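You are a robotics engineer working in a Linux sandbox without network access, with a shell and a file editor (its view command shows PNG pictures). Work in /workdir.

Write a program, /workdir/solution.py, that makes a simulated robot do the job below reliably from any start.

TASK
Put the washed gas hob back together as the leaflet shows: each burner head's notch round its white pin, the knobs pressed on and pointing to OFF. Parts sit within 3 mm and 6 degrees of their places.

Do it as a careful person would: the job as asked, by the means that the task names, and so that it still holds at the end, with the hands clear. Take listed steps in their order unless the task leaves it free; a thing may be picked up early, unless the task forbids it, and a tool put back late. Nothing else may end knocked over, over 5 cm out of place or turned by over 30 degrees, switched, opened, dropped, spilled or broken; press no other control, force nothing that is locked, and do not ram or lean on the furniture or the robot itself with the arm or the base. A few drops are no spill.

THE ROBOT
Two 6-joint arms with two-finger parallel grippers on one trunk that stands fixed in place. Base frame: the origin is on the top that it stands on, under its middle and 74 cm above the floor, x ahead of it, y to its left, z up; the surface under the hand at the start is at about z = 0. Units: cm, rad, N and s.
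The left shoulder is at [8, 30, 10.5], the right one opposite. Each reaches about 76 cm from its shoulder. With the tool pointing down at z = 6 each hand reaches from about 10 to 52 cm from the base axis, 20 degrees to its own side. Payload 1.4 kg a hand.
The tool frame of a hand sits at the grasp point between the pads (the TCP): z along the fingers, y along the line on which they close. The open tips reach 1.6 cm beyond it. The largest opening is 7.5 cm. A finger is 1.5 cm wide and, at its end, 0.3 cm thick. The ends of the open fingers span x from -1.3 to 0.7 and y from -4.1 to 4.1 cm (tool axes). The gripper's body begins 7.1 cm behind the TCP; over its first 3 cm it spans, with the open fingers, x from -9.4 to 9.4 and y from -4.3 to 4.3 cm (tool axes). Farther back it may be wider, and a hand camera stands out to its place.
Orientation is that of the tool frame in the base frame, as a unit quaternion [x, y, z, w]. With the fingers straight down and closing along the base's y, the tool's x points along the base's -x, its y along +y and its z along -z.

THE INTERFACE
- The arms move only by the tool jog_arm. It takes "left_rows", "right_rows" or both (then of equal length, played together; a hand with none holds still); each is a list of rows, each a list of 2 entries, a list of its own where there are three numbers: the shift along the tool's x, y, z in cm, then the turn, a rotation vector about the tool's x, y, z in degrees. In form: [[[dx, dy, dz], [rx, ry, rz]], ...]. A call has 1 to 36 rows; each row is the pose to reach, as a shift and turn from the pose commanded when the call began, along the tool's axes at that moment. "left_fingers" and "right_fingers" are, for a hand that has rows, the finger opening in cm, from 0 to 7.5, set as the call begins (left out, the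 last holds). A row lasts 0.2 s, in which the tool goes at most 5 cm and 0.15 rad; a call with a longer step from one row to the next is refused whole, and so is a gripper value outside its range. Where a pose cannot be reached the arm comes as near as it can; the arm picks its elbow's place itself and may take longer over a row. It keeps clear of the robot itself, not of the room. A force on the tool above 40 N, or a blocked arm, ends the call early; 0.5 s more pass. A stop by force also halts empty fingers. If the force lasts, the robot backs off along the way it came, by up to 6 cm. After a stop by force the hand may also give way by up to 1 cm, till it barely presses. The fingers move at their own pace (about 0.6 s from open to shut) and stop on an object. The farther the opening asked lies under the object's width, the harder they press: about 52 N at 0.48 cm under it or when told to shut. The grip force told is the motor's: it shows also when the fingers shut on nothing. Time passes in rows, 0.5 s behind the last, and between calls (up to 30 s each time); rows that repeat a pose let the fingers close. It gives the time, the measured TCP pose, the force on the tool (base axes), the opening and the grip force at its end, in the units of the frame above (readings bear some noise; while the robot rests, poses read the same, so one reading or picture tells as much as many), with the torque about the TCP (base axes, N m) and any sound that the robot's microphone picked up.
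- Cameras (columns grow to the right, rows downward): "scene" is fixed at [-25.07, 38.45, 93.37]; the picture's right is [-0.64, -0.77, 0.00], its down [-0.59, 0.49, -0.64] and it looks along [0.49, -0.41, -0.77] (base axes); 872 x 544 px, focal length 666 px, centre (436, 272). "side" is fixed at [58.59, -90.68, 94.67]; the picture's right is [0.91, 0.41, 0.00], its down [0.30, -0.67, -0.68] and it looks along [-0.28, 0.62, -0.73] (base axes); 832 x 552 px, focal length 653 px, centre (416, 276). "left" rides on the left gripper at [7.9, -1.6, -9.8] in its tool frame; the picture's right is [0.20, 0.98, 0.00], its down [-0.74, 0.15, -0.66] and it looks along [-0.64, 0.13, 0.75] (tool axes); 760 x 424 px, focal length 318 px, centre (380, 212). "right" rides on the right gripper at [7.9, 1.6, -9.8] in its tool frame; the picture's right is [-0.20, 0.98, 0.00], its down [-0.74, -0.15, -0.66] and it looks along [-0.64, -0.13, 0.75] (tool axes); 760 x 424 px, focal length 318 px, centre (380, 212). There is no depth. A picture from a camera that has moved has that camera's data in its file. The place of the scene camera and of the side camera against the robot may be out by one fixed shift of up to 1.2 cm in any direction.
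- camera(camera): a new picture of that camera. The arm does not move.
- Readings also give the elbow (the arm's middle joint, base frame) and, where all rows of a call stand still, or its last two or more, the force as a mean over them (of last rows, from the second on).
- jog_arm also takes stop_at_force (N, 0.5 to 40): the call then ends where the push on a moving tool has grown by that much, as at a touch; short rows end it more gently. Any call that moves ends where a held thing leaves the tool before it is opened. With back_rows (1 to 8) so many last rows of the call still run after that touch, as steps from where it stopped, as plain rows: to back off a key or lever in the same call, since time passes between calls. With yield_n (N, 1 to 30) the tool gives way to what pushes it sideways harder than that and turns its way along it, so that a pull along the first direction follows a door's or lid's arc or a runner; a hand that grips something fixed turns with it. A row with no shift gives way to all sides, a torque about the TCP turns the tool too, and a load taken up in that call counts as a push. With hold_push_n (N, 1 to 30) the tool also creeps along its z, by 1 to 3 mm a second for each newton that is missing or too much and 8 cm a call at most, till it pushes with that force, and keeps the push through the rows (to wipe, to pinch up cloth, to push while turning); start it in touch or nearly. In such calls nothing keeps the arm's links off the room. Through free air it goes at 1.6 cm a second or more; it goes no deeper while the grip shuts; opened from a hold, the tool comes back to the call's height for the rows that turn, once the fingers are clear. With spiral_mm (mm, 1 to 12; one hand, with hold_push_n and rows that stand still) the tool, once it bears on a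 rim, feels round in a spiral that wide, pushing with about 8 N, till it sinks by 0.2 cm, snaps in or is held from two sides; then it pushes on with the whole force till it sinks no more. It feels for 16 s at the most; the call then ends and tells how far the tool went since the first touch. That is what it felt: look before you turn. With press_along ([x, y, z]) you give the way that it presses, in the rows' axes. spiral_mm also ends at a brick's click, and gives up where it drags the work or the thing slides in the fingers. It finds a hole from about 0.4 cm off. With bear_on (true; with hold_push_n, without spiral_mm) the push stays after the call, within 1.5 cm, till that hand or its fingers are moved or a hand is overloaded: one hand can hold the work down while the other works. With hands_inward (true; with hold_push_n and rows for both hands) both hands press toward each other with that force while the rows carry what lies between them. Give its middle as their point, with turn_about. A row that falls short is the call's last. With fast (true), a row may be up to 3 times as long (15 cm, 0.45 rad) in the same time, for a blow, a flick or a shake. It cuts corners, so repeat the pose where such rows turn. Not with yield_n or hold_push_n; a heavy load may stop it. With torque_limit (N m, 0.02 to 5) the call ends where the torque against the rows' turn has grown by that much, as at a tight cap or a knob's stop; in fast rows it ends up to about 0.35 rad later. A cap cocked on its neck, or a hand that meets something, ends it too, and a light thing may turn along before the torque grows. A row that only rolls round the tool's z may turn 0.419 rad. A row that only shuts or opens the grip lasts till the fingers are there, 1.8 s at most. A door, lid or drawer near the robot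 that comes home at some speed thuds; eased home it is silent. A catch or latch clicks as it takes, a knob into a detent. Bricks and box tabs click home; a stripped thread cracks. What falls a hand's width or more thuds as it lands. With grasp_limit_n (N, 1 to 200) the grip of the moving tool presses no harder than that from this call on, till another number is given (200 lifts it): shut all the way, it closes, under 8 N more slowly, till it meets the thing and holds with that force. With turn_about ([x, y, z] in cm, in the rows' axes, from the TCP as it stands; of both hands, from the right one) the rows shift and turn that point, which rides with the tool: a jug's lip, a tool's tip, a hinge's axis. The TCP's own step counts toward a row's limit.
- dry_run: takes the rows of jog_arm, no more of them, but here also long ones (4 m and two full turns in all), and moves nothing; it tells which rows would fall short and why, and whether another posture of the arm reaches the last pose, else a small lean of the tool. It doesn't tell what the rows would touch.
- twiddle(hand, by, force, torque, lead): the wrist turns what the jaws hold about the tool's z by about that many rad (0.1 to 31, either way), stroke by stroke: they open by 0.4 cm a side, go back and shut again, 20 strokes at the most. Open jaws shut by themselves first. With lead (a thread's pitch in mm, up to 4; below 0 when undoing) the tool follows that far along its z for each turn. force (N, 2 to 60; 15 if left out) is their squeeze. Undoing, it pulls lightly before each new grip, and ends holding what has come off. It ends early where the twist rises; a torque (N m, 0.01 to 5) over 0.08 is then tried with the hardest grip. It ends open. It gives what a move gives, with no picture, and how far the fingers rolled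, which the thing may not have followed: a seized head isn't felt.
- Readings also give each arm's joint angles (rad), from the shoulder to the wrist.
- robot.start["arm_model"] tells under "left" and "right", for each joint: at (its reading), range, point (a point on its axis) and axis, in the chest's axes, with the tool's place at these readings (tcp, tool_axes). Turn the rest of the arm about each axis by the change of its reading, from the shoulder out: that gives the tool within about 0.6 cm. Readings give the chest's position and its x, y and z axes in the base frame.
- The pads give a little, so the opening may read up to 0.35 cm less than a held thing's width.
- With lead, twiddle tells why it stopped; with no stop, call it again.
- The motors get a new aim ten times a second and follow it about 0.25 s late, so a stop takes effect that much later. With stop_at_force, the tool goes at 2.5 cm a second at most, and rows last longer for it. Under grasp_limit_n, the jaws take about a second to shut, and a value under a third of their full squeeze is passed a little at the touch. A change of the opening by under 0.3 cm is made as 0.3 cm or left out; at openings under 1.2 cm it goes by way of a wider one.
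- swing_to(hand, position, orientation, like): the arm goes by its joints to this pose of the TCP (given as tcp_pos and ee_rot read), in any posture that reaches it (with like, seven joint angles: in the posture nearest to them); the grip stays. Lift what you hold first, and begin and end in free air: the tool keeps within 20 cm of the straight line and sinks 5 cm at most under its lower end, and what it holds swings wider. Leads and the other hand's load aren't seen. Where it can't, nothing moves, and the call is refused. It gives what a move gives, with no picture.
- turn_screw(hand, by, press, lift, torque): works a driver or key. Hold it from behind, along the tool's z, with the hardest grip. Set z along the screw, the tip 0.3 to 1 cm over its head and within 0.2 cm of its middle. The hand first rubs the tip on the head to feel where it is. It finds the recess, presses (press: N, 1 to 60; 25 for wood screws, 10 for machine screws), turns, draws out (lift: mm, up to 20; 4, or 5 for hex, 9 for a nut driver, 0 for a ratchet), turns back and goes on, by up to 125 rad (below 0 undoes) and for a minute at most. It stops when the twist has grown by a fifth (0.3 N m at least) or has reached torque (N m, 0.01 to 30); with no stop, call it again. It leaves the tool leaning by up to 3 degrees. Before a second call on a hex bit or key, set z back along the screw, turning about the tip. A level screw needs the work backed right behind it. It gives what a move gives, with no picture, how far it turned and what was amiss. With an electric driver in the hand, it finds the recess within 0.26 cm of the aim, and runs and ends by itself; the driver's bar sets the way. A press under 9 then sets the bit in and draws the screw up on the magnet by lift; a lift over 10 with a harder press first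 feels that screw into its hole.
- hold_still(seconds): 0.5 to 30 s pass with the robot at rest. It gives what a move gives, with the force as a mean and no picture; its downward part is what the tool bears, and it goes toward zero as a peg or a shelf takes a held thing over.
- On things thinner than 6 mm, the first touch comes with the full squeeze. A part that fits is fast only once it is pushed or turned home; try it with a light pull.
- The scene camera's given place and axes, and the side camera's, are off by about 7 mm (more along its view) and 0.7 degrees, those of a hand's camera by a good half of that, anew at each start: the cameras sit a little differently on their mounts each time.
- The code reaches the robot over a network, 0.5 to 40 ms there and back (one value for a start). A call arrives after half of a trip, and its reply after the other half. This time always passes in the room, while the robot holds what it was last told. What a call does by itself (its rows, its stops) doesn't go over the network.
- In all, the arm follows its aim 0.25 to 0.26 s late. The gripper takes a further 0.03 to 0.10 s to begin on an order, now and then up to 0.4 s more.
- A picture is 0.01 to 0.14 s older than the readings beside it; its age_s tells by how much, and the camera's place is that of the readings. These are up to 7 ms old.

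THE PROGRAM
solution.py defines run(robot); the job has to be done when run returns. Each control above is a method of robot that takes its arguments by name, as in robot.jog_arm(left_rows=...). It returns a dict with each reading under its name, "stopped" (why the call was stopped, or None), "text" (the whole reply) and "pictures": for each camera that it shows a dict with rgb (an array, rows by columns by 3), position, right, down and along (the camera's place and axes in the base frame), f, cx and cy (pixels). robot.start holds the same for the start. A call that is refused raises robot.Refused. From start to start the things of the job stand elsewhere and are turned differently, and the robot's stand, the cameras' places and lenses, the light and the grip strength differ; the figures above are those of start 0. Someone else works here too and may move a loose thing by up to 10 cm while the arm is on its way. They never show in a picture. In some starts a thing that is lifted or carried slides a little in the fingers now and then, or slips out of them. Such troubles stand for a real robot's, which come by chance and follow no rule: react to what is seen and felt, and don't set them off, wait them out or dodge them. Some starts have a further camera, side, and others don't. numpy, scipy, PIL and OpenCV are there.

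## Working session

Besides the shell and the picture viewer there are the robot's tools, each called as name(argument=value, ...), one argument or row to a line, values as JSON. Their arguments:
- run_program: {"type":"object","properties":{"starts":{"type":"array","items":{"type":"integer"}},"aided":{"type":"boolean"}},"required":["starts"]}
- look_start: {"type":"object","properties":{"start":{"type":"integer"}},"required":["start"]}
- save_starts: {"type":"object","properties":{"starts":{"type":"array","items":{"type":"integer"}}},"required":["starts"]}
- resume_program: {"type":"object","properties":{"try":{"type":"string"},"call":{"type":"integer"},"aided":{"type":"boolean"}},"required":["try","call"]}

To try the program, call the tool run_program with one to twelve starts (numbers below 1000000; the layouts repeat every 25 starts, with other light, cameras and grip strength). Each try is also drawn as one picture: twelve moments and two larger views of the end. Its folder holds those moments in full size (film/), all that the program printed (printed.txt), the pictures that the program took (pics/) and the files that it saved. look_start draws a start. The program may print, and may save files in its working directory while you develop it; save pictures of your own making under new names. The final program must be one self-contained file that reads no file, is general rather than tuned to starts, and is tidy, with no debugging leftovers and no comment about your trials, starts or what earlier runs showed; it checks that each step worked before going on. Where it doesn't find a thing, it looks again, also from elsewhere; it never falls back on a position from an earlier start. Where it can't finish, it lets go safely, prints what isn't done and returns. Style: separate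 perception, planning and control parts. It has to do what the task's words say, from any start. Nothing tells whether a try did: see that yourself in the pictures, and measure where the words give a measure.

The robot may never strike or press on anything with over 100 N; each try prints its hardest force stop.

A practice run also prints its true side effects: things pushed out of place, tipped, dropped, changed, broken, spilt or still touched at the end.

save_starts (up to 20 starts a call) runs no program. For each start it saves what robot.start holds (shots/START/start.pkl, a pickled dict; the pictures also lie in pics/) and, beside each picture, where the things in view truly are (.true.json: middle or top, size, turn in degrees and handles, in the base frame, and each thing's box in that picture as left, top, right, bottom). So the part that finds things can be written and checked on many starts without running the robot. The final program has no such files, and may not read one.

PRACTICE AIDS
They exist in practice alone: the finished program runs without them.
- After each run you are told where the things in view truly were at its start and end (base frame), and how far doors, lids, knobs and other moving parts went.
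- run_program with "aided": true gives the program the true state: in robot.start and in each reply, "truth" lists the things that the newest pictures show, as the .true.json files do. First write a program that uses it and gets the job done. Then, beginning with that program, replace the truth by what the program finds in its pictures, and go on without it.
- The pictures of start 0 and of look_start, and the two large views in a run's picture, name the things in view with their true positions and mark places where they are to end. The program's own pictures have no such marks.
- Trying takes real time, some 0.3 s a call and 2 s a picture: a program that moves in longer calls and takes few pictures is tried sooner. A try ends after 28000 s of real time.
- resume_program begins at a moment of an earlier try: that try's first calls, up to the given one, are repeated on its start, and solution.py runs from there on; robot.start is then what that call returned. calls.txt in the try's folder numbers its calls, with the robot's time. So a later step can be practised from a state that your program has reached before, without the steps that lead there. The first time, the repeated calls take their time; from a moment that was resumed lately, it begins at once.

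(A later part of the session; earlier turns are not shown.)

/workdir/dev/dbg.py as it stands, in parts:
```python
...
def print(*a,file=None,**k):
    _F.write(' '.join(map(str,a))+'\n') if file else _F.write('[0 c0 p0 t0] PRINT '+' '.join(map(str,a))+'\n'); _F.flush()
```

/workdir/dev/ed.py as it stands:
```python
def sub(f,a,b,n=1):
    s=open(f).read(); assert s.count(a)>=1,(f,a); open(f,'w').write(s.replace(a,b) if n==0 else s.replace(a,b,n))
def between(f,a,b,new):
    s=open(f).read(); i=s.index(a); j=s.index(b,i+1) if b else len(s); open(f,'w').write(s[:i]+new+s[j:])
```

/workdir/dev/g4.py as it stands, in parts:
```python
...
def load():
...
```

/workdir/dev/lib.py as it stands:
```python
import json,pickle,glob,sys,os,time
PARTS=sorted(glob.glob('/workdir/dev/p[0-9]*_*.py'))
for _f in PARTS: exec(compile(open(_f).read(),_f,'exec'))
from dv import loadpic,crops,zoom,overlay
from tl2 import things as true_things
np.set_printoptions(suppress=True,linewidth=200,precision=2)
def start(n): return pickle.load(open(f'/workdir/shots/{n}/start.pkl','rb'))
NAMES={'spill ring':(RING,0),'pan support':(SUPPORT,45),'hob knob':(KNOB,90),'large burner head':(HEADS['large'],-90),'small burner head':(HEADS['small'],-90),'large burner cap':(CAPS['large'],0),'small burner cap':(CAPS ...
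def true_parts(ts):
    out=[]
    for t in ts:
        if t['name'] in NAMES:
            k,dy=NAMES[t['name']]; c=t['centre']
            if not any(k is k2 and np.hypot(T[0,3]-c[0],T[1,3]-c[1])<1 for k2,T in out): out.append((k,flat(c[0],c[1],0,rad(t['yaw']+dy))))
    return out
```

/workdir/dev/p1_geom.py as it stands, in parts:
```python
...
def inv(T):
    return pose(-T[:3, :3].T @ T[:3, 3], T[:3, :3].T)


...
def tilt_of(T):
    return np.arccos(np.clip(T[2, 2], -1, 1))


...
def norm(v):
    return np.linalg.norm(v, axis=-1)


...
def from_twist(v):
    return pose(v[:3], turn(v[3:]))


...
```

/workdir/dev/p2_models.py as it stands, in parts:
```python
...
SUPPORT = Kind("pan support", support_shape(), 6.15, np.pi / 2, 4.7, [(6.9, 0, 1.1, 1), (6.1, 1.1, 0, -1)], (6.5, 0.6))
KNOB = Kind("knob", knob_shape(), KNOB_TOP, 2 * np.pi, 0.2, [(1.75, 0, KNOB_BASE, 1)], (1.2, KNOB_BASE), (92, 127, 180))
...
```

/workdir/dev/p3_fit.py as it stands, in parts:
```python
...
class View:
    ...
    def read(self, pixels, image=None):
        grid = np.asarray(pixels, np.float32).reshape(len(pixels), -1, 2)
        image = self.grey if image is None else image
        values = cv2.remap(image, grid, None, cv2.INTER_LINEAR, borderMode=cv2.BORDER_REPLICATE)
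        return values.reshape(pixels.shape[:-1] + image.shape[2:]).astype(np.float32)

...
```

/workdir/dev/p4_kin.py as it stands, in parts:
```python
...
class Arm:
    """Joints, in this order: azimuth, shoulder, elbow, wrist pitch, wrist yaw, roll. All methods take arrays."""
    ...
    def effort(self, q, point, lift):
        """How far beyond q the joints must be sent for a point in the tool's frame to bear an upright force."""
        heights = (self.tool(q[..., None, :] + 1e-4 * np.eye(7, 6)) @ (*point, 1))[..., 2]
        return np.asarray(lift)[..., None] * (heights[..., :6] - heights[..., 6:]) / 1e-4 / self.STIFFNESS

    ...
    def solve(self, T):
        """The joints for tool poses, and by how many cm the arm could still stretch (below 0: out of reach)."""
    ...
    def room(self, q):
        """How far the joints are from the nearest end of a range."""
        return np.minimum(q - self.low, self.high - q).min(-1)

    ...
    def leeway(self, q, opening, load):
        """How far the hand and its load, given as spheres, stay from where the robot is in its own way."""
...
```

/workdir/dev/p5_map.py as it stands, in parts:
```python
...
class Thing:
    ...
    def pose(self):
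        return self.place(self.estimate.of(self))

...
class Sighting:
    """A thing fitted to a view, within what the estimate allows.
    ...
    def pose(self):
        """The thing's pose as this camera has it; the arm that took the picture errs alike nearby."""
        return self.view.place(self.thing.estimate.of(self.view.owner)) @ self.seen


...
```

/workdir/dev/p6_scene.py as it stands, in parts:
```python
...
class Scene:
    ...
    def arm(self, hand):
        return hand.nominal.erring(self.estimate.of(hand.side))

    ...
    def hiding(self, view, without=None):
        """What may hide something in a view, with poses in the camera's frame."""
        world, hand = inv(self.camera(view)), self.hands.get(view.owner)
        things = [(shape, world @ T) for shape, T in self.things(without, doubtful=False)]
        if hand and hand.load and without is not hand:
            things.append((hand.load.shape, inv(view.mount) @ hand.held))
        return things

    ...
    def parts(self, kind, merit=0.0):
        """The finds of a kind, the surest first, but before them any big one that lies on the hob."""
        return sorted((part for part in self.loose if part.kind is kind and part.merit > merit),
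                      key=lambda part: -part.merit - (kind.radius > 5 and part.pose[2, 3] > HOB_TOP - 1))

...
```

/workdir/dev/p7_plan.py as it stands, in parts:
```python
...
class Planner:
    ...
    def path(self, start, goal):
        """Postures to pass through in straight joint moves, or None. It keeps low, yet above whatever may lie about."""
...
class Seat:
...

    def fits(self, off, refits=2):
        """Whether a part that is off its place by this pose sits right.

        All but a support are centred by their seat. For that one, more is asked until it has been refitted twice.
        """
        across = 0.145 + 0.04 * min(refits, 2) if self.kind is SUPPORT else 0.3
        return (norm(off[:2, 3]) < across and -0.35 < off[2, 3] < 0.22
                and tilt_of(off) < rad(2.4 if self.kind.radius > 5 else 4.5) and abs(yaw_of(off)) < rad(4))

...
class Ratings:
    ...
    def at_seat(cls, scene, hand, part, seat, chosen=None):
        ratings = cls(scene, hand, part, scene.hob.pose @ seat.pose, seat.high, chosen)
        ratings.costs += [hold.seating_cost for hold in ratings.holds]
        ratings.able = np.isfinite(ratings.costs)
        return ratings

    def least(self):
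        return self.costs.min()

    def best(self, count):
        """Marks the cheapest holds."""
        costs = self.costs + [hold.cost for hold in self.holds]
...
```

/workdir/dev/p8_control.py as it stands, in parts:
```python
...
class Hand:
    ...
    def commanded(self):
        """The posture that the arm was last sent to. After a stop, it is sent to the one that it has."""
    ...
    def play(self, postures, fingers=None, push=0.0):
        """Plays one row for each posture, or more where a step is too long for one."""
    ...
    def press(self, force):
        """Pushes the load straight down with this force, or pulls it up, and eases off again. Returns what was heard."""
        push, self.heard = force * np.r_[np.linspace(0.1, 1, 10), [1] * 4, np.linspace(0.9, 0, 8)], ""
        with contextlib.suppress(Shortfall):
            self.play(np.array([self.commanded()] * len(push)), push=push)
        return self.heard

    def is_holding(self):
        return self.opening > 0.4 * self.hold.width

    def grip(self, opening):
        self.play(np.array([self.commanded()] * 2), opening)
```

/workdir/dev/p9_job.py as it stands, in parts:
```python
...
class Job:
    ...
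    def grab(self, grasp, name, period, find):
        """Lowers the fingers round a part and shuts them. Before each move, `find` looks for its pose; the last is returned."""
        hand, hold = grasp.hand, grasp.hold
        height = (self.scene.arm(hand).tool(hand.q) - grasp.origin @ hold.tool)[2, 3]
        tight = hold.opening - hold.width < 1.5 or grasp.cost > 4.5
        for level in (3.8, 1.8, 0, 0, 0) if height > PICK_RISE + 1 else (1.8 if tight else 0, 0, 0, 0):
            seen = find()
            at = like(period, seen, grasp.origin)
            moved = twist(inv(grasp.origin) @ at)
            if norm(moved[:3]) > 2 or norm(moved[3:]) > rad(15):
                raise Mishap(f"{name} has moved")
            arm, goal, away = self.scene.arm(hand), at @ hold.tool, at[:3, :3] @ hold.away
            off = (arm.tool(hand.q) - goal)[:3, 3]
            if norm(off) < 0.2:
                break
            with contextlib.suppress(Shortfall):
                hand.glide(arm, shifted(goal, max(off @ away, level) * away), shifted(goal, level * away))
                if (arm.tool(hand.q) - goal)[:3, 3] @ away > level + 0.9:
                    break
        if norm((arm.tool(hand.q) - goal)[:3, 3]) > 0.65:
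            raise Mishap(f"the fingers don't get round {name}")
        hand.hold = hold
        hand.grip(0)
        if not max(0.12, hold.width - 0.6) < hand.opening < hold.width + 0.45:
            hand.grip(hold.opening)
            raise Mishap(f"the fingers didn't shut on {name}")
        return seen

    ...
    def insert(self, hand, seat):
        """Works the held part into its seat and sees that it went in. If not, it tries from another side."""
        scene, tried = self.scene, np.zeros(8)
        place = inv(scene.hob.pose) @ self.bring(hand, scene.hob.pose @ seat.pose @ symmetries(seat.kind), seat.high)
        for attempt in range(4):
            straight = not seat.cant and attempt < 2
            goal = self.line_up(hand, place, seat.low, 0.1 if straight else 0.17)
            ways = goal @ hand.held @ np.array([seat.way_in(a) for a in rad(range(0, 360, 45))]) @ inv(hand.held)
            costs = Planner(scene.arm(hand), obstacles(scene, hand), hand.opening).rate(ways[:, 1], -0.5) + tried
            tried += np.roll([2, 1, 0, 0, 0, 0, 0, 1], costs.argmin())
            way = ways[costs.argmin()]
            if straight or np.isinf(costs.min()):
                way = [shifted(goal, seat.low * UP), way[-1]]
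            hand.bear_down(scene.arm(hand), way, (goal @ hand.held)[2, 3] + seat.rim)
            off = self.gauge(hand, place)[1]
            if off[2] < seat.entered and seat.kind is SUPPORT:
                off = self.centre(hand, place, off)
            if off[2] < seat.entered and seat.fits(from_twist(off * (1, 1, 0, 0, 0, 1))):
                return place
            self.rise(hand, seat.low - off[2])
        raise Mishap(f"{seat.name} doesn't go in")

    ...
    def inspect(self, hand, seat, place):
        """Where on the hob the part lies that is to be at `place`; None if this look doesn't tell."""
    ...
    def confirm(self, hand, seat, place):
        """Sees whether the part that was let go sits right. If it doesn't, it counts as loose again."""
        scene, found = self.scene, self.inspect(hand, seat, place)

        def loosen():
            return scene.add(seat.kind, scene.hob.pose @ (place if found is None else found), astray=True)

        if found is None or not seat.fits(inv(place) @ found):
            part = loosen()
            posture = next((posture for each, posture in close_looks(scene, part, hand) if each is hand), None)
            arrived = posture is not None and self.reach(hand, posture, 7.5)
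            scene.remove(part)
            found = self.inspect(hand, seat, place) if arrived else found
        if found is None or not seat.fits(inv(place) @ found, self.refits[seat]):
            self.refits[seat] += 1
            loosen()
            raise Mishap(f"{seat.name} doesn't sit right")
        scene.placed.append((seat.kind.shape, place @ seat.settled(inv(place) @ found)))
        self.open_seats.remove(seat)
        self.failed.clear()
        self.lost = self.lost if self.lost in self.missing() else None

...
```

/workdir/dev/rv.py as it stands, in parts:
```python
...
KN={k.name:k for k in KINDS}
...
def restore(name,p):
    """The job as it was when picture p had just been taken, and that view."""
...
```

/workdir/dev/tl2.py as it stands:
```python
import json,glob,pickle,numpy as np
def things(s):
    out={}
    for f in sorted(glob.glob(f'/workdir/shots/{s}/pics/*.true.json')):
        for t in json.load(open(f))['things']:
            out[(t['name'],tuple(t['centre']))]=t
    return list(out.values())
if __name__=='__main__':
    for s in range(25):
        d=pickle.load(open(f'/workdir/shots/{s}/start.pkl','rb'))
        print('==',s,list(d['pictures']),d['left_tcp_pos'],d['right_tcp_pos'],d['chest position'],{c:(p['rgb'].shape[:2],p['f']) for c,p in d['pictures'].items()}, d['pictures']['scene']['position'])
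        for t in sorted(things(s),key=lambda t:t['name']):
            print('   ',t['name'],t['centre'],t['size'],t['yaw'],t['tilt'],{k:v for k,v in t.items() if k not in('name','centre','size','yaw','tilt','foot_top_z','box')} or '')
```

```bash
cd /workdir/dev; grep -h "  press 25\|  press 31" /workdir/runs/02[0-8]_*/trace.txt | wc -l; grep -h "  press 19" /workdir/runs/02[0-8]_*/trace.txt | wc -l; grep -c "  press 25" /workdir/runs/02[0-8]_*/trace.txt | grep -v ":0"; cat > s50.py <<'E'
from lib import *
import re
R=[]
for d in sorted(sum((glob.glob(f'/workdir/runs/{b}_*') for b in sys.argv[1].split(',')),[])):
    try: log,sn=pickle.load(open(d+'/log.pkl','rb'))
    except Exception: continue
    L=open(d+'/trace.txt').read().split('\n'); st=start(int(d.split('start')[1])%25)
    for i,l in enumerate(L):
        m=re.match(r'\[\d+ c\d+ p(\d+).*?\]\s+press 19',l)
        if m:
            s=sn[int(m[1])-1]; side=s['name']; h=s['state']['hands'][side]; arm=Arm(st,side); q=h['posture']
            lee=[arm.leeway(q+b*h['bias']+arm.effort(q,h['held'][:3,3],-f),1.1,np.zeros((0,4))) for f,b in ((0,0),(15,0),(19,0),(19,1),(25,0))]
            R.append((lee[2],d[-11:],side,np.array(lee),arm.room(q+arm.effort(q,h['held'][:3,3],-19)),' '.join(x.split('] ')[1][:60] for x in L[i+1:i+3])))
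for r in sorted(R,key=lambda r:r[0])[:16]: print(*r[1:])
print(len(R),sorted(r[4].round(2) for r in R)[:8])
E
./py s50.py 021,022,023,024,025,026,028
```

```text
9
82
/workdir/runs/023_start43/trace.txt:1
/workdir/runs/024_start26/trace.txt:1
/workdir/runs/024_start29/trace.txt:1
/workdir/runs/024_start34/trace.txt:1
/workdir/runs/026_start40/trace.txt:1
/workdir/runs/026_start47/trace.txt:1
/workdir/runs/028_start57/trace.txt:1
/workdir/runs/028_start84/trace.txt:1
025_start32 right [ 3.32  0.73  0.05  0.06 -1.04] 0.5973472785810647 SHORT row 10 (row 10: the arm would meet the robot's body; s SOUND heard: snap
028_start57 right [ 3.36  0.83  0.16  0.23 -0.99] 0.5990435874420559 SHORT row 10 (row 10: the arm would meet the robot's body; s MISHAP in play the right arm falls short
024_start29 left [2.36 0.95 0.62 0.61 0.17] 0.5013707214814953   press 25 [-0.    0.05  0.09  0.06  0.    0.  ] SOUND heard: snap
028_start54 left [3.64 1.62 1.12 1.15 0.42] 0.5339484022744381 SOUND heard: snap   press -4 [ 0.   -0.01 -0.01 -0.02 -0.    0.  ]
028_start54 left [3.58 2.77 2.56 2.55 2.24] 0.48430490190707043 SOUND heard: snap   press -4 [ 0.   -0.01 -0.01  0.01 -0.   -0.  ]
026_start47 left [3.68 2.96 2.76 2.77 2.46] 0.4784671453327183 SOUND heard: snap   press -4 [ 0.   -0.01 -0.01  0.01 -0.   -0.  ]
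023_start30 right [7.01 3.66 2.94 2.89 2.  ] 0.6184619754433308 SOUND heard: snap   press -4 [ 0.   -0.01 -0.02 -0.03 -0.01 -0.  ]
026_start47 left [4.62 3.49 3.19 3.14 2.74] 0.5054587336117682   press 25 [-0.    0.06  0.08  0.01 -0.02 -0.  ] SOUND heard: snap
026_start39 right [3.94 3.6  3.5  3.53 3.36] 0.4633769489666757 SOUND heard: snap   press -4 [ 0.   -0.01 -0.01  0.02  0.    0.  ]
024_start29 left [4.96 3.82 3.52 3.5  3.07] 0.5026483872467904 SOUND heard: snap   press -4 [ 0.   -0.01 -0.01 -0.    0.    0.  ]
026_start48 right [4.05 3.86 3.81 3.82 3.73] 0.4585250931017133 SOUND heard: snap   press -4 [ 0.   -0.01 -0.01  0.02 -0.    0.  ]
024_start28 right [6.09 4.82 4.49 4.48 3.99] 0.5656150158678072 SOUND heard: snap   press -4 [ 0.   -0.01 -0.01 -0.   -0.   -0.  ]
025_start32 right [8.29 5.28 4.6  4.59 3.74] 0.6644085191824607 SOUND heard: snap   press -4 [ 0.   -0.01 -0.02 -0.03 -0.01 -0.  ]
028_start57 right [8.4  5.33 4.64 4.64 3.75] 0.6741729203220455 SOUND heard: snap   press -4 [ 0.   -0.01 -0.02 -0.03 -0.01 -0.  ]
023_start30 right [6.42 5.6  5.37 5.36 5.04] 0.539303801260459 SOUND heard: snap   press -4 [ 0.   -0.01 -0.01  0.   -0.   -0.  ]
024_start31 right [6.9  5.79 5.5  5.49 5.06] 0.5417421085096183 SOUND heard: snap   press -4 [ 0.   -0.01 -0.01 -0.    0.    0.  ]
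68 [np.float64(0.18), np.float64(0.25), np.float64(0.35), np.float64(0.35), np.float64(0.36), np.float64(0.42), np.float64(0.43), np.float64(0.44)]
```

```bash
cd /workdir/dev; cat > x9.py <<'E'
from ed import *
f='p7_plan.py'
between(f,'    def fits(self, off, refits=2):','                and tilt_of(off) <','''    def fits(self, off, slack=0.15):
        """Whether a part that is off its place by this pose sits right.

        All but a support are centred by their seat. That one has to be within 1.5 mm of the middle, and the slack.
        """
        return (norm(off[:2, 3]) < (0.15 + slack if self.kind is SUPPORT else 0.3) and -0.35 < off[2, 3] < 0.22
''')
sub(f,'''        ratings.able = np.isfinite(ratings.costs)
        return ratings
''','''        ratings.able = np.isfinite(ratings.costs)
        if seat.kind is KNOB:  # to press it on, the arm is sent well beyond its posture
            arm = scene.arm(hand)
            q = arm.solve(ratings.frames @ np.array([hold.tool for hold in ratings.holds]))[0]
            leeway = arm.leeway(q + arm.effort(q, (0, 0, 3), -25), 1.1, np.zeros((0, 4)))
            ratings.costs += 9 * np.exp(-np.maximum(leeway, 0))
        return ratings
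''')
f='p9_job.py'
sub(f,"seat.fits(from_twist(off * (1, 1, 0, 0, 0, 1))):","seat.fits(from_twist(off * (1, 1, 0, 0, 0, 1)), 0.04):")
sub(f,"seat.fits(inv(place) @ found, self.refits[seat]):","seat.fits(inv(place) @ found, 0.015 * self.refits[seat]):")
sub('p8_control.py','''        with contextlib.suppress(Shortfall):
            self.play(np.array([self.commanded()] * len(push)), push=push)
        return self.heard
''','''        try:
            self.play(np.array([self.commanded()] * len(push)), push=push)
        except Shortfall:
            if "snap" not in self.heard:
                raise
        return self.heard
''')
E
./py x9.py; cat > s51.py <<'E'
from rv import *
import inspect
print(inspect.getsource(restore))
E
./py s51.py; grep -n "pick right cost 7.4" -B8 /workdir/runs/028_start57/trace.txt | cut -c1-120; W=200 ./tr 028_start51 '.' 0 2000 | grep -A22 "c526 p154" | cut -c1-200
```

```text
def restore(name,p):
    """The job as it was when picture p had just been taken, and that view."""
    r=Run(name); snaps=pickle.load(open(r.dir+'/snaps.pkl','rb')) if os.path.exists(r.dir+'/snaps.pkl') else r.snaps
    sn=snaps[p-1]; S=sn['state']; rob=_Robot(); rob.start=start(int(name.split('start')[1])%25); j=Job(rob); sc=j.scene; things=[]
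    for t in S['things']:
        T=Thing(sc.estimate,KN.get(t['kind'],HOB)); vars(T).update({k:v for k,v in t.items() if k!='kind'}); things.append(T)
    sc.hob,sc.loose=things[0],things[1:]; sc.estimate.mean=S['mean'].copy(); sc.estimate.covariance=S['cov'].copy()
    sc.estimate.owners=[o if isinstance(o,str) else things[o] if o>=0 else None for o in S['owners']]
    for s in sc.hands:
        if len(sc.estimate.index(s))==9:
            E=sc.estimate; E.mean=np.r_[E.mean,0,0]; E.covariance=block_diag(E.covariance,np.eye(2)*float(os.environ.get('TILT',1e-5))**2); E.owners+=[s,s]
    sc.placed=[(KN[n].shape,T) for n,T in sn['placed']]
    for s,h in S['hands'].items():
        H=sc.hands[s]; vars(H).update(h); H.load=KN.get(h['load'])
        if h['hold']: H.hold=Hold.__new__(Hold); vars(H.hold).update(h['hold'])
    j.open_seats=[s for s in j.open_seats if s.name in S['open']]; j.busy=sc.hands.get(S['busy']); j.truth=sn['truth']
    return j,sc.view(sn['name'],loadpic(r.files[p-1]))

445-[1434 c514 p154 t936]     hob sc 0.70 n 694 sur 1.0 dbt 0.17
446-[1434 c514 p154 t936]     measure sc 0.83 n 78 sur 1.0 dbt 0.08 (0.00 0.01 -0.05 | -0.0 -0.8 -0.2)
447-[1435 c514 p154 t936]     measure sc 0.84 n 78 sur 0.6 dbt 0.40 (0.08 0.00 -0.08 | -0.2 -3.0 -0.2)
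448-[1435 c514 p154 t936]   inspect (0.00 0.01 -0.05 | -0.0 -0.8 -0.2)
449-[1435 c514 p154 t936] CONFIRMED the left knob (0.00 0.00 0.00 | -0.0 -0.0 -0.2)
450-[1435 c514 p154 t936] === serve the left knob rss 268 cpu 256
451-[1435 c514 p154 t936] engage right [-0.93  0.83 -0.05  1.23  3.41 -0.82] [ 0.27 -0.09 -0.26 -0.   -0.02]
452-[1440 c517 p155 t941]   watch knob sc 0.74 n 76 sur 0.2 dbt 3.03 (23.81 -33.24 -0.01 | -0.1 -0.0 74.5) in tool (1.31
453:[1446 c519 p157 t941] pick right cost 7.4 lean 25 at [-0.86  0.    3.43] open 2.1
[1460 c526 p154 t951]   inspect (0.18 0.06 0.09 | -0.4 0.3 -0.5)
[1460 c526 p154 t951] MISHAP in confirm the large burner's pan support doesn't sit right
[0 c0 p0 t0] PRINT Trying again: the large burner's pan support doesn't sit right.
[1460 c526 p154 t951] RECOVER right None w 2.79 at [ 40.05 -14.41  15.17]
[1463 c527 p154 t955] === serve the large burner's pan support rss 334 cpu 260
[1469 c530 p155 t958]   watch pan support sc 0.80 n 92 sur 0.1 dbt 3.03 (42.56 -11.91 5.06 | 0.2 -0.3 -136.1) in tool (3.21 0.04 8.85 | 14
[1470 c530 p155 t958] pick right cost 3.5 lean 30 at [4.93 0.   6.33] open 2.8
[1477 c534 p156 t966]     hob None
[1479 c534 p156 t966] comb right kkn(23,-29)0.72 kkn(18,-18)0.72
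[1479 c534 p156 t966] MISHAP in watch the pan support isn't where it was
[0 c0 p0 t0] PRINT Trying again: the pan support isn't where it was.
[1479 c534 p156 t966] RECOVER right None w 2.76 at [45.96 -8.47 15.12]
[1479 c534 p156 t966] === serve the large burner's pan support rss 334 cpu 267
[1496 c537 p157 t971] comb right kkn(23,-29)0.72 kkn(18,-18)0.72
[1512 c540 p158 t985] comb right kkn(23,-29)0.72 kkn(18,-18)0.72 psu*(43,-12)0.50
[1528 c543 p159 t995] comb right kkn(23,-29)0.72 kkn(18,-18)0.72 psu*(43,-12)0.61
[1546 c546 p160 t1007] comb right kkn(23,-29)0.72 kkn(18,-18)0.72 psu*(43,-12)0.61
[1561 c549 p161 t1020] comb right kkn(23,-29)0.72 kkn(18,-18)0.72 psu*(43,-12)0.63
[1581 c552 p162 t1029] comb scene kkn(23,-29)0.72 kkn(18,-18)0.72 psu*(43,-12)0.63
[1602 c553 p163 t1029] comb side kkn(23,-29)0.72 kkn(18,-18)0.72 psu*(43,-12)0.63
[1621 c556 p164 t1059] comb right kkn(23,-29)0.72 kkn(18,-18)0.72 psu*(42,-12)0.66
[1632 c559 p165 t1072]   watch pan support sc 0.83 n 95 sur 0.0 dbt 3.03 (42.67 -12.16 5.06 | 0.3 -0.4 44.0) in tool (2.53 -0.46 8.80 | -
[1632 c559 p165 t1072] pick right cost 5.4 lean 25 at [4.92 0.   6.27] open 2.8
[1637 c563 p166 t1079]   watch pan support sc 0.72 n 134 sur 1.3 dbt 0.22 (42.61 -12.15 5.05 | 0.1 0.1 44.1) in tool (-9.09 0.15 7.70 | -
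[1641 c566 p167 t1085]   watch pan support sc 0.73 n 109 sur 0.8 dbt 0.18 (42.68 -12.16 5.07 | 0.1 0.1 44.0) in tool (-7.86 -0.25 5.14 | 
[1645 c569 p168 t1090]   watch pan support sc 0.69 n 95 sur 0.6 dbt 0.17 (42.69 -12.15 5.05 | 0.1 0.1 44.0) in tool (-7.31 0.07 3.75 | -
```

```bash
cd /workdir/dev; sed -n 1,60p rv.py | cut -c1-220; ./py rv.py 028_start51 raw 155 156 && echo ok
```

```text
from lib import *
KN={k.name:k for k in KINDS}
class Run:
    def __init__(s,name):
        s.dir=f"/workdir/runs/{name}"; s.log,s.snaps=pickle.load(open(s.dir+'/log.pkl','rb'))
        s.files=[f for f in sorted(glob.glob(s.dir+'/pics/*.png'),key=lambda f:int(os.path.basename(f).split('_')[0])) if not os.path.basename(f).startswith('000')]
        s.files=s.files[len(s.files)-len(s.snaps):]
    def view(s,p):
        sn=s.snaps[p-1]; v=View(loadpic(s.files[p-1])); h=sn['hand']
        if h: v.mount=h['mount']; v.blockers=[(shape,inv(h['mount'])@pose((0,sign*h['opening']/2,0))) for sign,shape in FINGERS.items()]+[(PALM,inv(h['mount']))]
        return v,sn
    def draw(s,p,extra=(),k=2,gamma=.7,hob=True):
        v,sn=s.view(p); h=sn['hand']; W=inv(sn['camera']); items=list(extra)
        if h and h['load']: items.append((KN[h['load']].shape,inv(h['mount'])@h['held']))
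        if hob and p<len(s.snaps) and sn['hob'] is not None:
            items+=[(HOB.shape,W@sn['hob'])]+[(KN[n].shape,W@sn['hob']@T) for n,T in sn['placed']]
        return overlay(v,[Edges(v,sh,T,[i for i in items if i[0] is not sh or i[1] is not T]).measure(2) for sh,T in items],k,gamma=gamma)
if __name__=='__main__':
    r=Run(sys.argv[1]); mode=sys.argv[2]; ps=list(map(int,sys.argv[3:]))
    if mode=='raw': crops([r.view(p)[0].rgb.astype(np.uint8)[::-1,::-1] for p in ps],cols=2)
    else: crops([r.draw(p,hob=mode=='hob')[::-1,::-1] for p in ps],cols=1)
class _Robot:
    class Refused(Exception): pass
def restore(name,p):
    """The job as it was when picture p had just been taken, and that view."""
    r=Run(name); snaps=pickle.load(open(r.dir+'/snaps.pkl','rb')) if os.path.exists(r.dir+'/snaps.pkl') else r.snaps
    sn=snaps[p-1]; S=sn['state']; rob=_Robot(); rob.start=start(int(name.split('start')[1])%25); j=Job(rob); sc=j.scene; things=[]
    for t in S['things']:
        T=Thing(sc.estimate,KN.get(t['kind'],HOB)); vars(T).update({k:v for k,v in t.items() if k!='kind'}); things.append(T)
    sc.hob,sc.loose=things[0],things[1:]; sc.estimate.mean=S['mean'].copy(); sc.estimate.covariance=S['cov'].copy()
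    sc.estimate.owners=[o if isinstance(o,str) else things[o] if o>=0 else None for o in S['owners']]
    for s in sc.hands:
        if len(sc.estimate.index(s))==9:
            E=sc.estimate; E.mean=np.r_[E.mean,0,0]; E.covariance=block_diag(E.covariance,np.eye(2)*float(os.environ.get('TILT',1e-5))**2); E.owners+=[s,s]
    sc.placed=[(KN[n].shape,T) for n,T in sn['placed']]
    for s,h in S['hands'].items():
        H=sc.hands[s]; vars(H).update(h); H.load=KN.get(h['load'])
        if h['hold']: H.hold=Hold.__new__(Hold); vars(H.hold).update(h['hold'])
    j.open_seats=[s for s in j.open_seats if s.name in S['open']]; j.busy=sc.hands.get(S['busy']); j.truth=sn['truth']
    return j,sc.view(sn['name'],loadpic(r.files[p-1]))
def show(v,*sightings,k=1,flip=True):
    im=overlay(v,[e for s in sightings for e in s.fit.edges],k,gamma=.7); return im[::-1,::-1] if flip else im
ok
```

View /tmp/a.png

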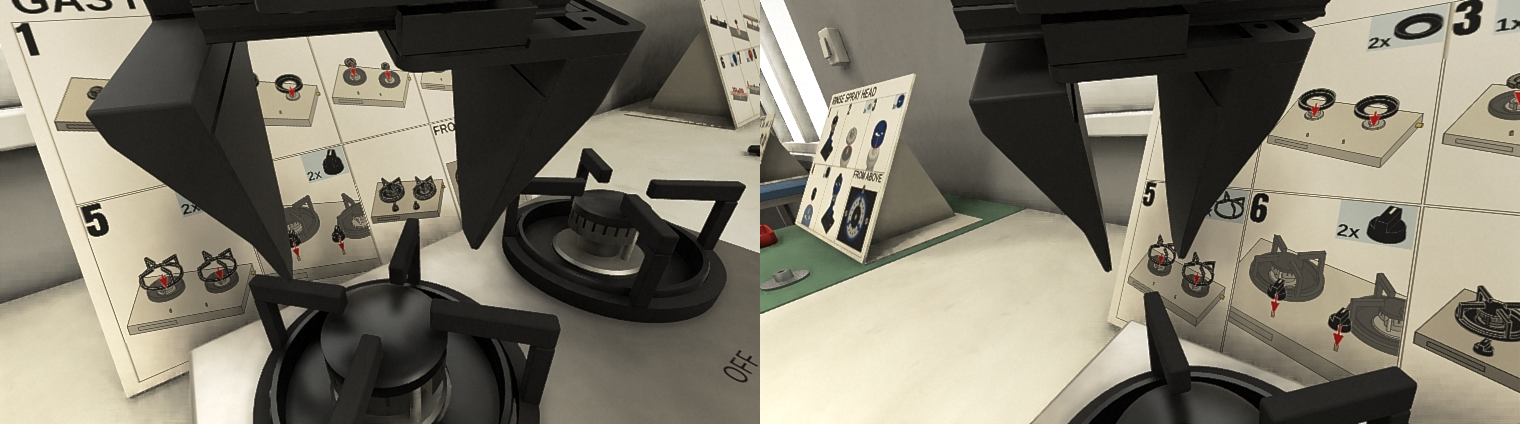

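```bash
cd /workdir/dev; cat p3_fit.py
```

```text
# ======================================================================================
# Perception: fitting shapes to pictures
# ======================================================================================

SHARP = 11  # pixels to the cm from which fine details, such as a head's notch and slots, can be told apart


class View:
    """One picture. Poses called `seen` are in its camera's frame (right, down, along)."""

    BORDER = 90

    def __init__(self, picture):
        self.owner, self.wobble = None, np.r_[[0.02] * 3, [rad(0.03)] * 3]
        self.rgb = np.ascontiguousarray(picture["rgb"], np.uint8)
        self.grey = self.rgb[..., 1:3].mean(2, dtype=np.float32)
        self.f = float(picture["f"])
        self.centre = np.array([picture["cx"], picture["cy"]], float) - 0.5
        axes = np.c_[picture["right"], picture["down"], picture["along"]]
        self.told = pose(picture["position"], Rotation.from_matrix(axes).as_matrix())
        self.size = np.array(self.grey.shape[::-1])
        self.blockers, self.layers = [], {}

    def place(self, errors):
        """The camera's pose, given the errors of its owner."""
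        return self.told @ from_twist(errors) if len(errors) else self.told

    def pinned(self, camera):
        """The same view, with its camera's pose taken as known."""
        view = View.__new__(View)
        view.__dict__.update(self.__dict__, owner=None, told=camera, wobble=np.full(6, 1e-4))
        return view

    def pixels(self, points):
        return self.f * points[..., :2] / np.maximum(points[..., 2:], 1e-3) + self.centre

    def rays(self, pixels):
        return np.c_[(pixels - self.centre) / self.f, np.ones(len(pixels))]

    def inside(self, pixels, margin=2):
        return np.all((pixels > margin) & (pixels < self.size - 1 - margin), axis=-1)

    def read(self, pixels, image=None):
        grid = np.asarray(pixels, np.float32).reshape(len(pixels), -1, 2)
        image = self.grey if image is None else image
        values = cv2.remap(image, grid, None, cv2.INTER_LINEAR, borderMode=cv2.BORDER_REPLICATE)
        return values.reshape(pixels.shape[:-1] + image.shape[2:]).astype(np.float32)

    def layer(self, sector):
        """Where edges lie that get brighter towards one of 16 directions; from 16 on, of either sign. It has a border."""
        if sector not in self.layers:
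            smooth, level = cv2.GaussianBlur(self.grey, (0, 0), 1.0), cv2.blur(self.grey, (9, 9)) + 30
            gx, gy = (cv2.Sobel(smooth, cv2.CV_32F, *d, ksize=3) / (4 * level) for d in ((1, 0), (0, 1)))
            size = np.hypot(gx, gy) + 1e-6
            facing = (gx * np.cos(sector * np.pi / 8) + gy * np.sin(sector * np.pi / 8)) / size
            layer = (np.abs(facing) if sector >= 16 else np.maximum(facing, 0)) ** 8 * np.minimum(size / 0.12, 1)
            layer = cv2.dilate(layer.astype(np.float32), cv2.getStructuringElement(cv2.MORPH_ELLIPSE, (5, 5)))
            self.layers[sector] = np.pad((255 * cv2.GaussianBlur(layer, (0, 0), 1.25)).astype(np.uint8), self.BORDER)
        return self.layers[sector]

    def in_sight(self, points, others=()):
        """Which of these points are in the picture and hidden by nothing that is known."""
        clear = (points[:, 2] > 1) & self.inside(self.pixels(points))
        for shape, seen in list(self.blockers) + list(others):
            if clear.any():
                clear[clear] = shape.entry(seen, np.zeros(3), points[clear]) > 0.999
        return clear


class Edges:
    """The edge samples of a shape that a view should show.

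    Of a dark shape only the outline counts, and from close by its "rim", "spigot" and an inner wall's "lip" and "floor".
    From close by, a "rounded" edge counts only as an outline, and a "skirt" may be brighter than its own shadow.
    """

    def __init__(self, view, shape, seen, others=(), tags=None):
        rows = shape.edges(inv(seen)[:3, 3])
        index = np.arange(len(rows))
        if tags is not None:
            index = index[np.isin(rows[:, 9], shape.numbers(tags))]
        points = apply(seen, rows[index, :3])
        index = index[shape.entry(seen, np.zeros(3), points) > 0.999]
        self.view, self.shape = view, shape
        self._take(rows, index, seen)
        if len(index):
            covered = [np.isfinite(shape.entry(seen, np.zeros(3), view.rays(self.at + s * self.normal), 0.0))
                       for s in (-2.0, 2.0)]
            outward = covered[0].astype(int) - covered[1]
            sharp = view.f >= SHARP * apply(seen, self.points)[:, 2]
            if shape.dark:
                sign = np.where(self.sign == 0, outward, self.sign)
                bright = sign * self.turned * ~(sharp & self.tagged("skirt"))
                rows[index, 6:9] = bright[:, None] * np.cross(rows[index, 3:6], self.sight)
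                facing = (unit(self.points[:, :2]) * self.sight[:, :2]).sum(1)
                wall = sharp & (facing > 0.1) & ((facing < 0.55) | self.tagged("floor"))
                index = index[np.where(self.tagged("lip", "floor"), wall, (sign != 0) | sharp & self.tagged("rim", "spigot"))]
            else:
                index = index[(outward != 0) | ~(sharp & self.tagged("rounded"))]
            self._take(rows, index, seen)
        self.total = len(index)
        points = apply(seen, self.points)
        clear = view.in_sight(points, others)
        for s in (-2.5, 2.5):
            beside = view.rays(self.at + s * self.normal) * points[:, 2:]
            clear &= view.in_sight(beside, others)
        self._take(rows, index[clear], seen)

    def _take(self, rows, index, seen):
        self.index, self.points, self.tag = index, rows[index, :3], rows[index, 9].astype(int)
        tangents, bright = rows[index, 3:6], rows[index, 6:9]
        self.at = self.project(seen)
        along = unit(self.view.pixels(apply(seen, self.points + 0.01 * tangents)) - self.at)
        self.normal = np.c_[along[:, 1], -along[:, 0]]
        self.sight = unit(self.points - inv(seen)[:3, 3])

        def side(direction):
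            moved = self.view.pixels(apply(seen, self.points + 0.01 * direction)) - self.at
            return np.sign((moved * self.normal).sum(1).round(6))

        self.sign, self.turned = side(bright), side(np.cross(tangents, self.sight))

    def tagged(self, *tags):
        return np.isin(self.tag, self.shape.numbers(tags))

    def project(self, seen):
        return self.view.pixels(apply(seen, self.points))

    def measure(self, reach):
        """Finds for each sample the likeliest edge within `reach` pixels along its normal."""
        count = len(self.at)
        self.found, self.strength = self.at.copy(), np.zeros(count)
        if not count:
            return self
        steps = np.arange(-reach - 1.5, reach + 1.6, 0.5)
        tangent = np.c_[-self.normal[:, 1], self.normal[:, 0]]
        line = self.at[:, None] + steps[:, None] * self.normal[:, None]
        profile = sum(self.view.read(line + s * tangent[:, None]) for s in (-1.2, -0.4, 0.4, 1.2)) / 4
        low, high, steps = profile[:, :-4], profile[:, 4:], steps[2:-2]
        slope = (high - low + profile[:, 3:-1] - profile[:, 1:-3]) / 2
        level = (high + low).mean(1, keepdims=True) / 2 + 30
        slope = np.where(self.sign[:, None] == 0, np.abs(slope), slope * self.sign[:, None]) / level
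        left, mid, right = slope[:, :-2], slope[:, 1:-1], slope[:, 2:]
        peak = (mid >= left) & (mid > right) & (mid > 0.02)
        merit = peak * np.sqrt(np.abs(mid)) * np.exp(-0.5 * (steps[1:-1] / reach) ** 2)
        row, best = np.arange(count), merit.argmax(1)
        a, b, c = left[row, best], mid[row, best], right[row, best]
        offset = steps[1:-1][best] + 0.25 * np.clip((a - c) / (a - 2 * b + c - 1e-9), -1, 1)
        self.found = self.at + offset[:, None] * self.normal
        self.strength = peak[row, best] * np.clip(b / 0.12, 0, 1)
        return self

    def misfit(self, seen):
        return ((self.project(seen) - self.found) * self.normal).sum(1)

    def agreement(self, tolerance=1.0):
        """Per sample, from 0 to 1: how well an edge lies where it should."""
        error = ((self.at - self.found) * self.normal).sum(1)
        return self.strength * np.exp(-0.5 * (error / tolerance) ** 2)


class Target:
    """A shape in a view, whose pose there is a function of the unknowns of a fit."""

    def __init__(self, view, shape, seen, others=None, tags=None):
        self.view, self.shape, self.seen, self.tags = view, shape, seen, tags
        self.others = others or (lambda x: ())

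    def edges(self, x):
        return Edges(self.view, self.shape, self.seen(x), self.others(x), self.tags)


class Fit:
    """Adjusts unknowns, each zero give or take its `spread`, till the targets' edges lie on the pictures'."""

    NOISE = 0.7

    def __init__(self, targets, spread, start=None, reaches=(6, 4, 3, 2, 2)):
        prior = np.diag(1 / np.asarray(spread, float) ** 2)
        x = np.zeros(len(prior)) if start is None else np.array(start, float)
        info = prior
        for reach in reaches:
            edges = [target.edges(x).measure(reach) for target in targets]
            for scale in (reach / 2, reach / 3, reach / 4):
                info, pull = prior.copy(), prior @ x
                for target, e in zip(targets, edges):
                    error = e.misfit(target.seen(x))
                    slopes = np.array([e.misfit(target.seen(x + h)) - error for h in 1e-4 * np.eye(len(x))]) / 1e-4
                    weight = e.strength / (1 + (error / scale) ** 2) ** 2 / max(self.NOISE, reach / 3) ** 2
                    info += (slopes * weight) @ slopes.T
                    pull += (slopes * weight) @ error
                x = x - np.linalg.solve(info, pull)
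        self.x, self.covariance = x, np.linalg.inv(info)
        self.edges = [target.edges(x).measure(2) for target in targets]
        agreement = np.concatenate([e.agreement() for e in self.edges])
        self.count = len(agreement)
        self.shown = self.count / max(1, sum(e.total for e in self.edges))
        faint = np.concatenate([e.shape.dark & (e.sign == 0) for e in self.edges])
        self.score = agreement.sum() / (np.where(faint, agreement, 1).sum() + 3)

    def merit(self):
        return self.score - 0.002 * self.x @ self.x


def best_shift(edges, reach):
    """The shift in the picture, of up to `reach` pixels, that lays the most samples on edges like theirs.

    Gives the shift and the share of the samples that it lays well.
    """
    view, reach = edges[0].view, min(int(reach), View.BORDER)
    at, normal, sign = (np.concatenate([getattr(e, name) for e in edges]) for name in ("at", "normal", "sign"))
    heading = np.arctan2(normal[:, 1], normal[:, 0]) + np.pi * (sign < 0)
    sectors = np.round(heading / (np.pi / 8)).astype(int) % np.where(sign == 0, 8, 16) + 16 * (sign == 0)
    v, u = np.mgrid[-reach:reach + 1, -reach:reach + 1]
    total = np.zeros(u.shape, np.float32)
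    for sector, (left, top) in zip(sectors, np.round(at).astype(int) + View.BORDER - reach):
        total += view.layer(sector)[top:top + len(u), left:left + len(u)]
    best = (total * (1 - 0.15 * (u * u + v * v) / reach ** 2)).argmax()
    return np.array([u.flat[best], v.flat[best]], float), total.flat[best] / 255 / (len(at) + 3)
```

```bash
cd /workdir/dev; cat > s52.py <<'E'
from rv import *
import re
j,v=restore('028_start51',156); sc=j.scene
part=[p for p in sc.loose if p.kind is SUPPORT][0]
s=Sighting(v,part,hiding=sc.hiding(v,part)); print(s.score,s.shown,s.surprise,s.fit.count,part.examined)
# all watch mishaps in recent batches
for d in sorted(sum((glob.glob(f'/workdir/runs/{b}_*') for b in '022,023,024,025,026,028'.split(',')),[])):
    for l in open(d+'/trace.txt'):
        m=re.match(r"\[\d+ c\d+ p(\d+).*MISHAP in watch the (.*) isn't",l)
        if m:
            try: j,v=restore(os.path.basename(d),int(m[1]))
            except Exception as e: print('x',e); continue
            sc=j.scene; ps=[p for p in sc.parts(KN[m[2]])]
            if not ps: continue
            part=ps[0]; s=Sighting(v,part,hiding=sc.hiding(v,part))
            tr=[np.array(t['centre']) for t in j.truth or [] if t['name'] in NAMES and NAMES[t['name']][0] is part.kind]
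            near=min([norm(t[:2]-part.pose[:2,3]) for t in tr],default=-1)
            print(d[-11:],m[1],m[2],'exam',part.examined,'astray',part.astray,'sc %.2f shown %.2f sur %.1f n %d'%(s.score,s.shown,s.surprise,s.fit.count),'true dist %.1f'%near)
E
./py s52.py; grep -n "class Sighting" -A62 p5_map.py
```

```text
0.795169417840917 0.2571428571428571 2.337669984618089 45 True
/022_start5 46 knob exam False astray False sc 0.00 shown 0.00 sur 0.0 n 0 true dist 0.7
/022_start5 52 knob exam False astray False sc 0.00 shown 0.00 sur 0.0 n 0 true dist 0.7
/022_start5 60 knob exam False astray False sc 0.00 shown 0.00 sur 0.0 n 0 true dist 0.7
/022_start5 67 knob exam False astray False sc 0.00 shown 0.00 sur 0.0 n 0 true dist 0.7
/022_start5 74 knob exam False astray False sc 0.00 shown 0.00 sur 0.0 n 0 true dist 0.7
/022_start5 81 knob exam False astray False sc 0.00 shown 0.00 sur 0.0 n 0 true dist 0.7
/022_start5 104 large burner cap exam False astray True sc 0.00 shown 0.00 sur 0.0 n 0 true dist 1.3
/022_start5 105 large burner cap exam False astray True sc 0.79 shown 1.00 sur 0.2 n 88 true dist 1.3
/022_start5 106 large burner cap exam False astray True sc 0.82 shown 0.42 sur 2.7 n 37 true dist 10.7
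/022_start5 107 large burner cap exam False astray True sc 0.76 shown 0.56 sur 3.6 n 48 true dist 11.0
/022_start5 115 small burner head exam False astray False sc 0.19 shown 1.00 sur 1.8 n 165 true dist 26.8
/022_start5 119 small burner head exam False astray True sc 0.71 shown 1.00 sur 0.1 n 104 true dist 0.2
/022_start7 32 small burner head exam False astray True sc 0.26 shown 0.96 sur 1.5 n 159 true dist 23.8
/022_start7 34 small burner head exam False astray True sc 0.47 shown 0.19 sur 1.2 n 34 true dist 1.6
/022_start7 49 large burner head exam False astray True sc 0.66 shown 1.00 sur 0.1 n 106 true dist 0.3
/022_start7 50 large burner head exam False astray True sc 0.36 shown 0.99 sur 3.9 n 96 true dist 25.7
/022_start7 56 large burner head exam True astray True sc 0.11 shown 1.00 sur 1.8 n 94 true dist 7.6
/022_start7 57 large burner head exam False astray False sc 0.15 shown 1.00 sur 4.4 n 177 true dist 33.6
/022_start7 84 knob exam True astray True sc 0.44 shown 1.00 sur 2.3 n 79 true dist 1.5
023_start26 127 knob exam True astray False sc 0.20 shown 0.99 sur 1.5 n 73 true dist 1.2
023_start45 53 large burner cap exam True astray False sc 0.85 shown 0.28 sur 0.4 n 24 true dist 1.1
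024_start26 104 pan support exam False astray False sc 0.77 shown 0.76 sur 1.9 n 121 true dist 0.9
024_start26 106 pan support exam False astray False sc 0.80 shown 0.73 sur 1.8 n 112 true dist 0.8
024_start26 108 pan support exam False astray False sc 0.77 shown 0.71 sur 1.8 n 115 true dist 0.7
024_start27 23 spill ring exam True astray False sc 0.06 shown 0.78 sur 1.5 n 167 true dist 4.4
024_start29 94 pan support exam False astray False sc 0.88 shown 0.82 sur 3.1 n 148 true dist 1.1
024_start29 95 pan support exam False astray False sc 0.86 shown 0.89 sur 3.4 n 162 true dist 0.6
024_start34 94 pan support exam True astray False sc 0.09 shown 0.38 sur 2.2 n 69 true dist 6.4
025_start32 65 small burner cap exam False astray False sc 0.58 shown 1.00 sur 2.6 n 89 true dist -1.0
025_start33 29 spill ring exam True astray False sc 0.07 shown 0.94 sur 1.5 n 202 true dist 6.5
025_start35 83 large burner cap exam False astray True sc 0.84 shown 0.67 sur 2.3 n 57 true dist 0.8
025_start35 84 large burner cap exam False astray True sc 0.73 shown 0.59 sur 0.7 n 52 true dist 0.2
025_start35 85 large burner cap exam False astray True sc 0.79 shown 0.67 sur 1.4 n 58 true dist 0.5
025_start35 97 large burner cap exam False astray True sc 0.85 shown 1.00 sur 0.3 n 94 true dist 0.6
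025_start35 101 large burner cap exam False astray True sc 0.83 shown 1.00 sur 0.2 n 94 true dist 0.6
025_start35 105 large burner cap exam False astray True sc 0.80 shown 0.69 sur 1.0 n 60 true dist 0.5
025_start35 109 large burner cap exam False astray True sc 0.74 shown 0.67 sur 3.6 n 56 true dist 15.9
025_start35 110 large burner cap exam False astray True sc 0.66 shown 0.78 sur 0.4 n 68 true dist 19.2
025_start35 113 large burner cap exam False astray True sc 0.84 shown 1.00 sur 0.3 n 94 true dist 0.6
025_start35 119 large burner cap exam False astray True sc 0.82 shown 0.78 sur 0.5 n 67 true dist 19.0
025_start35 137 large burner cap exam False astray True sc 0.85 shown 1.00 sur 0.2 n 94 true dist 0.6
025_start35 155 large burner cap exam False astray True sc 0.78 shown 0.60 sur 3.9 n 50 true dist 15.8
025_start35 164 large burner cap exam False astray True sc 0.63 shown 1.00 sur 3.7 n 86 true dist 20.6
025_start35 165 large burner cap exam False astray True sc 0.65 shown 0.91 sur 3.4 n 85 true dist 16.3
025_start35 176 large burner cap exam False astray True sc 0.68 shown 1.00 sur 3.4 n 85 true dist 6.6
025_start35 187 large burner cap exam False astray True sc 0.68 shown 0.73 sur 1.0 n 63 true dist 19.4
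025_start35 189 large burner cap exam False astray True sc 0.68 shown 0.64 sur 0.6 n 55 true dist 17.1
025_start36 73 large burner cap exam False astray True sc 0.65 shown 1.00 sur 0.2 n 87 true dist 0.8
025_start36 79 large burner cap exam True astray True sc 0.54 shown 0.49 sur 2.8 n 42 true dist 1.1
025_start36 82 large burner cap exam False astray True sc 0.73 shown 1.00 sur 3.6 n 88 true dist 18.4
025_start36 83 large burner cap exam False astray True sc 0.86 shown 0.69 sur 1.2 n 60 true dist 0.4
025_start36 84 large burner cap exam False astray True sc 0.82 shown 0.68 sur 1.2 n 59 true dist 0.5
025_start36 98 large burner cap exam False astray True sc 0.78 shown 0.74 sur 0.6 n 64 true dist 19.0
025_start36 107 large burner cap exam False astray True sc 0.71 shown 1.00 sur 3.4 n 88 true dist 18.4
025_start36 108 large burner cap exam False astray True sc 0.89 shown 0.78 sur 0.3 n 68 true dist 18.8
025_start36 112 large burner cap exam True astray True sc 0.38 shown 0.97 sur 3.3 n 78 true dist 0.2
025_start36 115 large burner cap exam False astray True sc 0.85 shown 1.00 sur 0.3 n 94 true dist 0.5
025_start36 120 large burner cap exam False astray True sc 0.79 shown 0.78 sur 0.2 n 68 true dist 18.8
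025_start36 124 large burner cap exam False astray True sc 0.73 shown 1.00 sur 2.8 n 85 true dist 3.9
025_start36 139 large burner cap exam False astray True sc 0.78 shown 0.78 sur 5.2 n 67 true dist 14.0
025_start36 159 large burner cap exam False astray True sc 0.76 shown 0.78 sur 0.8 n 67 true dist 18.8
025_start36 176 large burner cap exam False astray False sc 0.57 shown 1.00 sur 1.9 n 88 true dist 1.5
025_start36 181 large burner cap exam False astray True sc 0.75 shown 1.00 sur 0.6 n 95 true dist 47.2
025_start36 184 large burner cap exam False astray True sc 0.75 shown 1.00 sur 0.6 n 94 true dist 47.4
025_start36 194 large burner cap exam True astray True sc 0.51 shown 1.00 sur 1.5 n 93 true dist 50.7
025_start36 199 large burner cap exam False astray True sc 0.69 shown 1.00 sur 2.2 n 88 true dist 55.0
025_start37 76 small burner cap exam False astray True sc 0.78 shown 0.59 sur 3.1 n 51 true dist 13.4
025_start37 79 small burner cap exam False astray True sc 0.71 shown 0.95 sur 1.8 n 89 true dist 20.7
025_start37 80 small burner cap exam False astray True sc 0.80 shown 0.70 sur 0.5 n 62 true dist 18.2
026_start39 80 pan support exam False astray False sc 0.89 shown 0.73 sur 2.0 n 119 true dist 0.6
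026_start48 69 small burner cap exam True astray False sc 0.00 shown 1.00 sur 0.0 n 87 true dist 8.9
026_start48 70 small burner cap exam False astray True sc 0.61 shown 1.00 sur 4.0 n 83 true dist 27.2
026_start60 32 large burner head exam True astray False sc 0.00 shown 1.00 sur 0.0 n 167 true dist 9.1
026_start61 25 spill ring exam True astray False sc 0.04 shown 0.78 sur 0.9 n 165 true dist 10.2
028_start51 156 pan support exam True astray True sc 0.80 shown 0.26 sur 2.3 n 45 true dist 0.7
81:class Sighting:
82-    """A thing fitted to a view, within what the estimate allows.
83-
84-    `riders` are shapes fixed to the thing, each with its pose on it; they are fitted along with it.
85-    Shapes `around` it are given likewise, but only hide it.
86-    `hiding` are shapes that may stand in the way, each with its pose in the camera's frame.
87-    The fit sets out from the pose `start` if there is one; if not, the thing is searched for.
88-    """
89-
90-    GOOD = 0.74
91-
92-    def __init__(self, view, thing, riders=(), around=(), hiding=(), tags=None, start=None):
93-        self.view, self.thing, estimate = view, thing, thing.estimate
94-        camera, own = estimate.index(view.owner), estimate.index(thing)
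95-        self.index = np.r_[camera, own]
96-        mean = np.r_[estimate.mean[self.index], np.zeros(6)]
97-
98-        def seen(v):
99-            return inv(view.place(v[:len(camera)]) @ from_twist(v[-6:])) @ thing.place(v[len(camera):-6])
100-
101-        expected = seen(mean)
102-        slopes = np.array([twist(inv(expected) @ seen(mean + h)) for h in 1e-5 * np.eye(len(mean))]).T / 1e-5
103-        prior = block_diag(estimate.covariance[np.ix_(self.index, self.index)], np.diag(view.wobble ** 2))
104-        self.slopes, self.root = slopes[:, :-6], np.linalg.cholesky(slopes @ prior @ slopes.T)
105-        self.doubt = np.linalg.norm(self.root[:3], 2)
106-        self.at = lambda x: expected @ from_twist(self.root @ x)
107-        group = [(thing.shape, np.eye(4))] + list(riders)
108-        self.targets = [self._target(member, group + list(around), list(hiding), tags) for member in group]
109-        if start is None:
110-            self.fit = self._search()
111-        else:
112-            start = inv(view.place(mean[:len(camera)])) @ start
113-            self.fit = Fit(self.targets, np.ones(6), np.linalg.solve(self.root, twist(inv(expected) @ start)))
114-        self.seen, self.score, self.shown = self.at(self.fit.x), self.fit.score, self.fit.shown
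115-        self.surprise = norm(self.fit.x)
116-
117-    def _target(self, member, group, hiding, tags):
118-        def others(x):
119-            return [(other[0], self.at(x) @ other[1]) for other in group if other is not member] + hiding
120-
121-        return Target(self.view, member[0], lambda x: self.at(x) @ member[1], others, tags)
122-
123-    def _search(self):
124-        """Fits from the expected pose and then from others, each first shifted about in the picture."""
125-        draws, fits = np.random.default_rng(0).normal(0, 1.3, (12, 6)), []
126-        for start in np.r_[np.zeros((1, 6)), draws]:
127-            edges = [target.edges(start) for target in self.targets]
128-            if sum(len(e.at) for e in edges) < 8:
129-                return Fit(self.targets, np.ones(6), start, reaches=(2,)) if not fits else max(fits, key=Fit.merit)
130-            at = [np.concatenate([e.project(target.seen(start + h)) for target, e in zip(self.targets, edges)])
131-                  for h in np.r_[np.zeros((1, 6)), 0.01 * np.eye(6)]]
132-            moves = (np.array(at[1:]) - at[0]) / 0.01
133-            shifts = moves.mean(1)
134-            warp = np.sqrt(np.square(moves - shifts[:, None]).sum((0, 2)).mean())
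135-            shift = best_shift(edges, max(3 * np.linalg.norm(shifts, 2), 4) + norm(start @ shifts))[0]
136-            start = start + shifts @ np.linalg.solve(shifts.T @ shifts + np.eye(2), shift)
137-            fits.append(Fit(self.targets, np.ones(6), start, (9, 6, 4, 3, 2, 2) if warp > 3 else (5, 3, 2, 2)))
138-            if fits[-1].score > self.GOOD or len(fits) > 2 + 2 * warp:
139-                break
140-        return max(fits, key=Fit.merit)
141-
142-    def agreement(self, *tags):
143-        """How well the thing's edges of these tags are borne out."""
```

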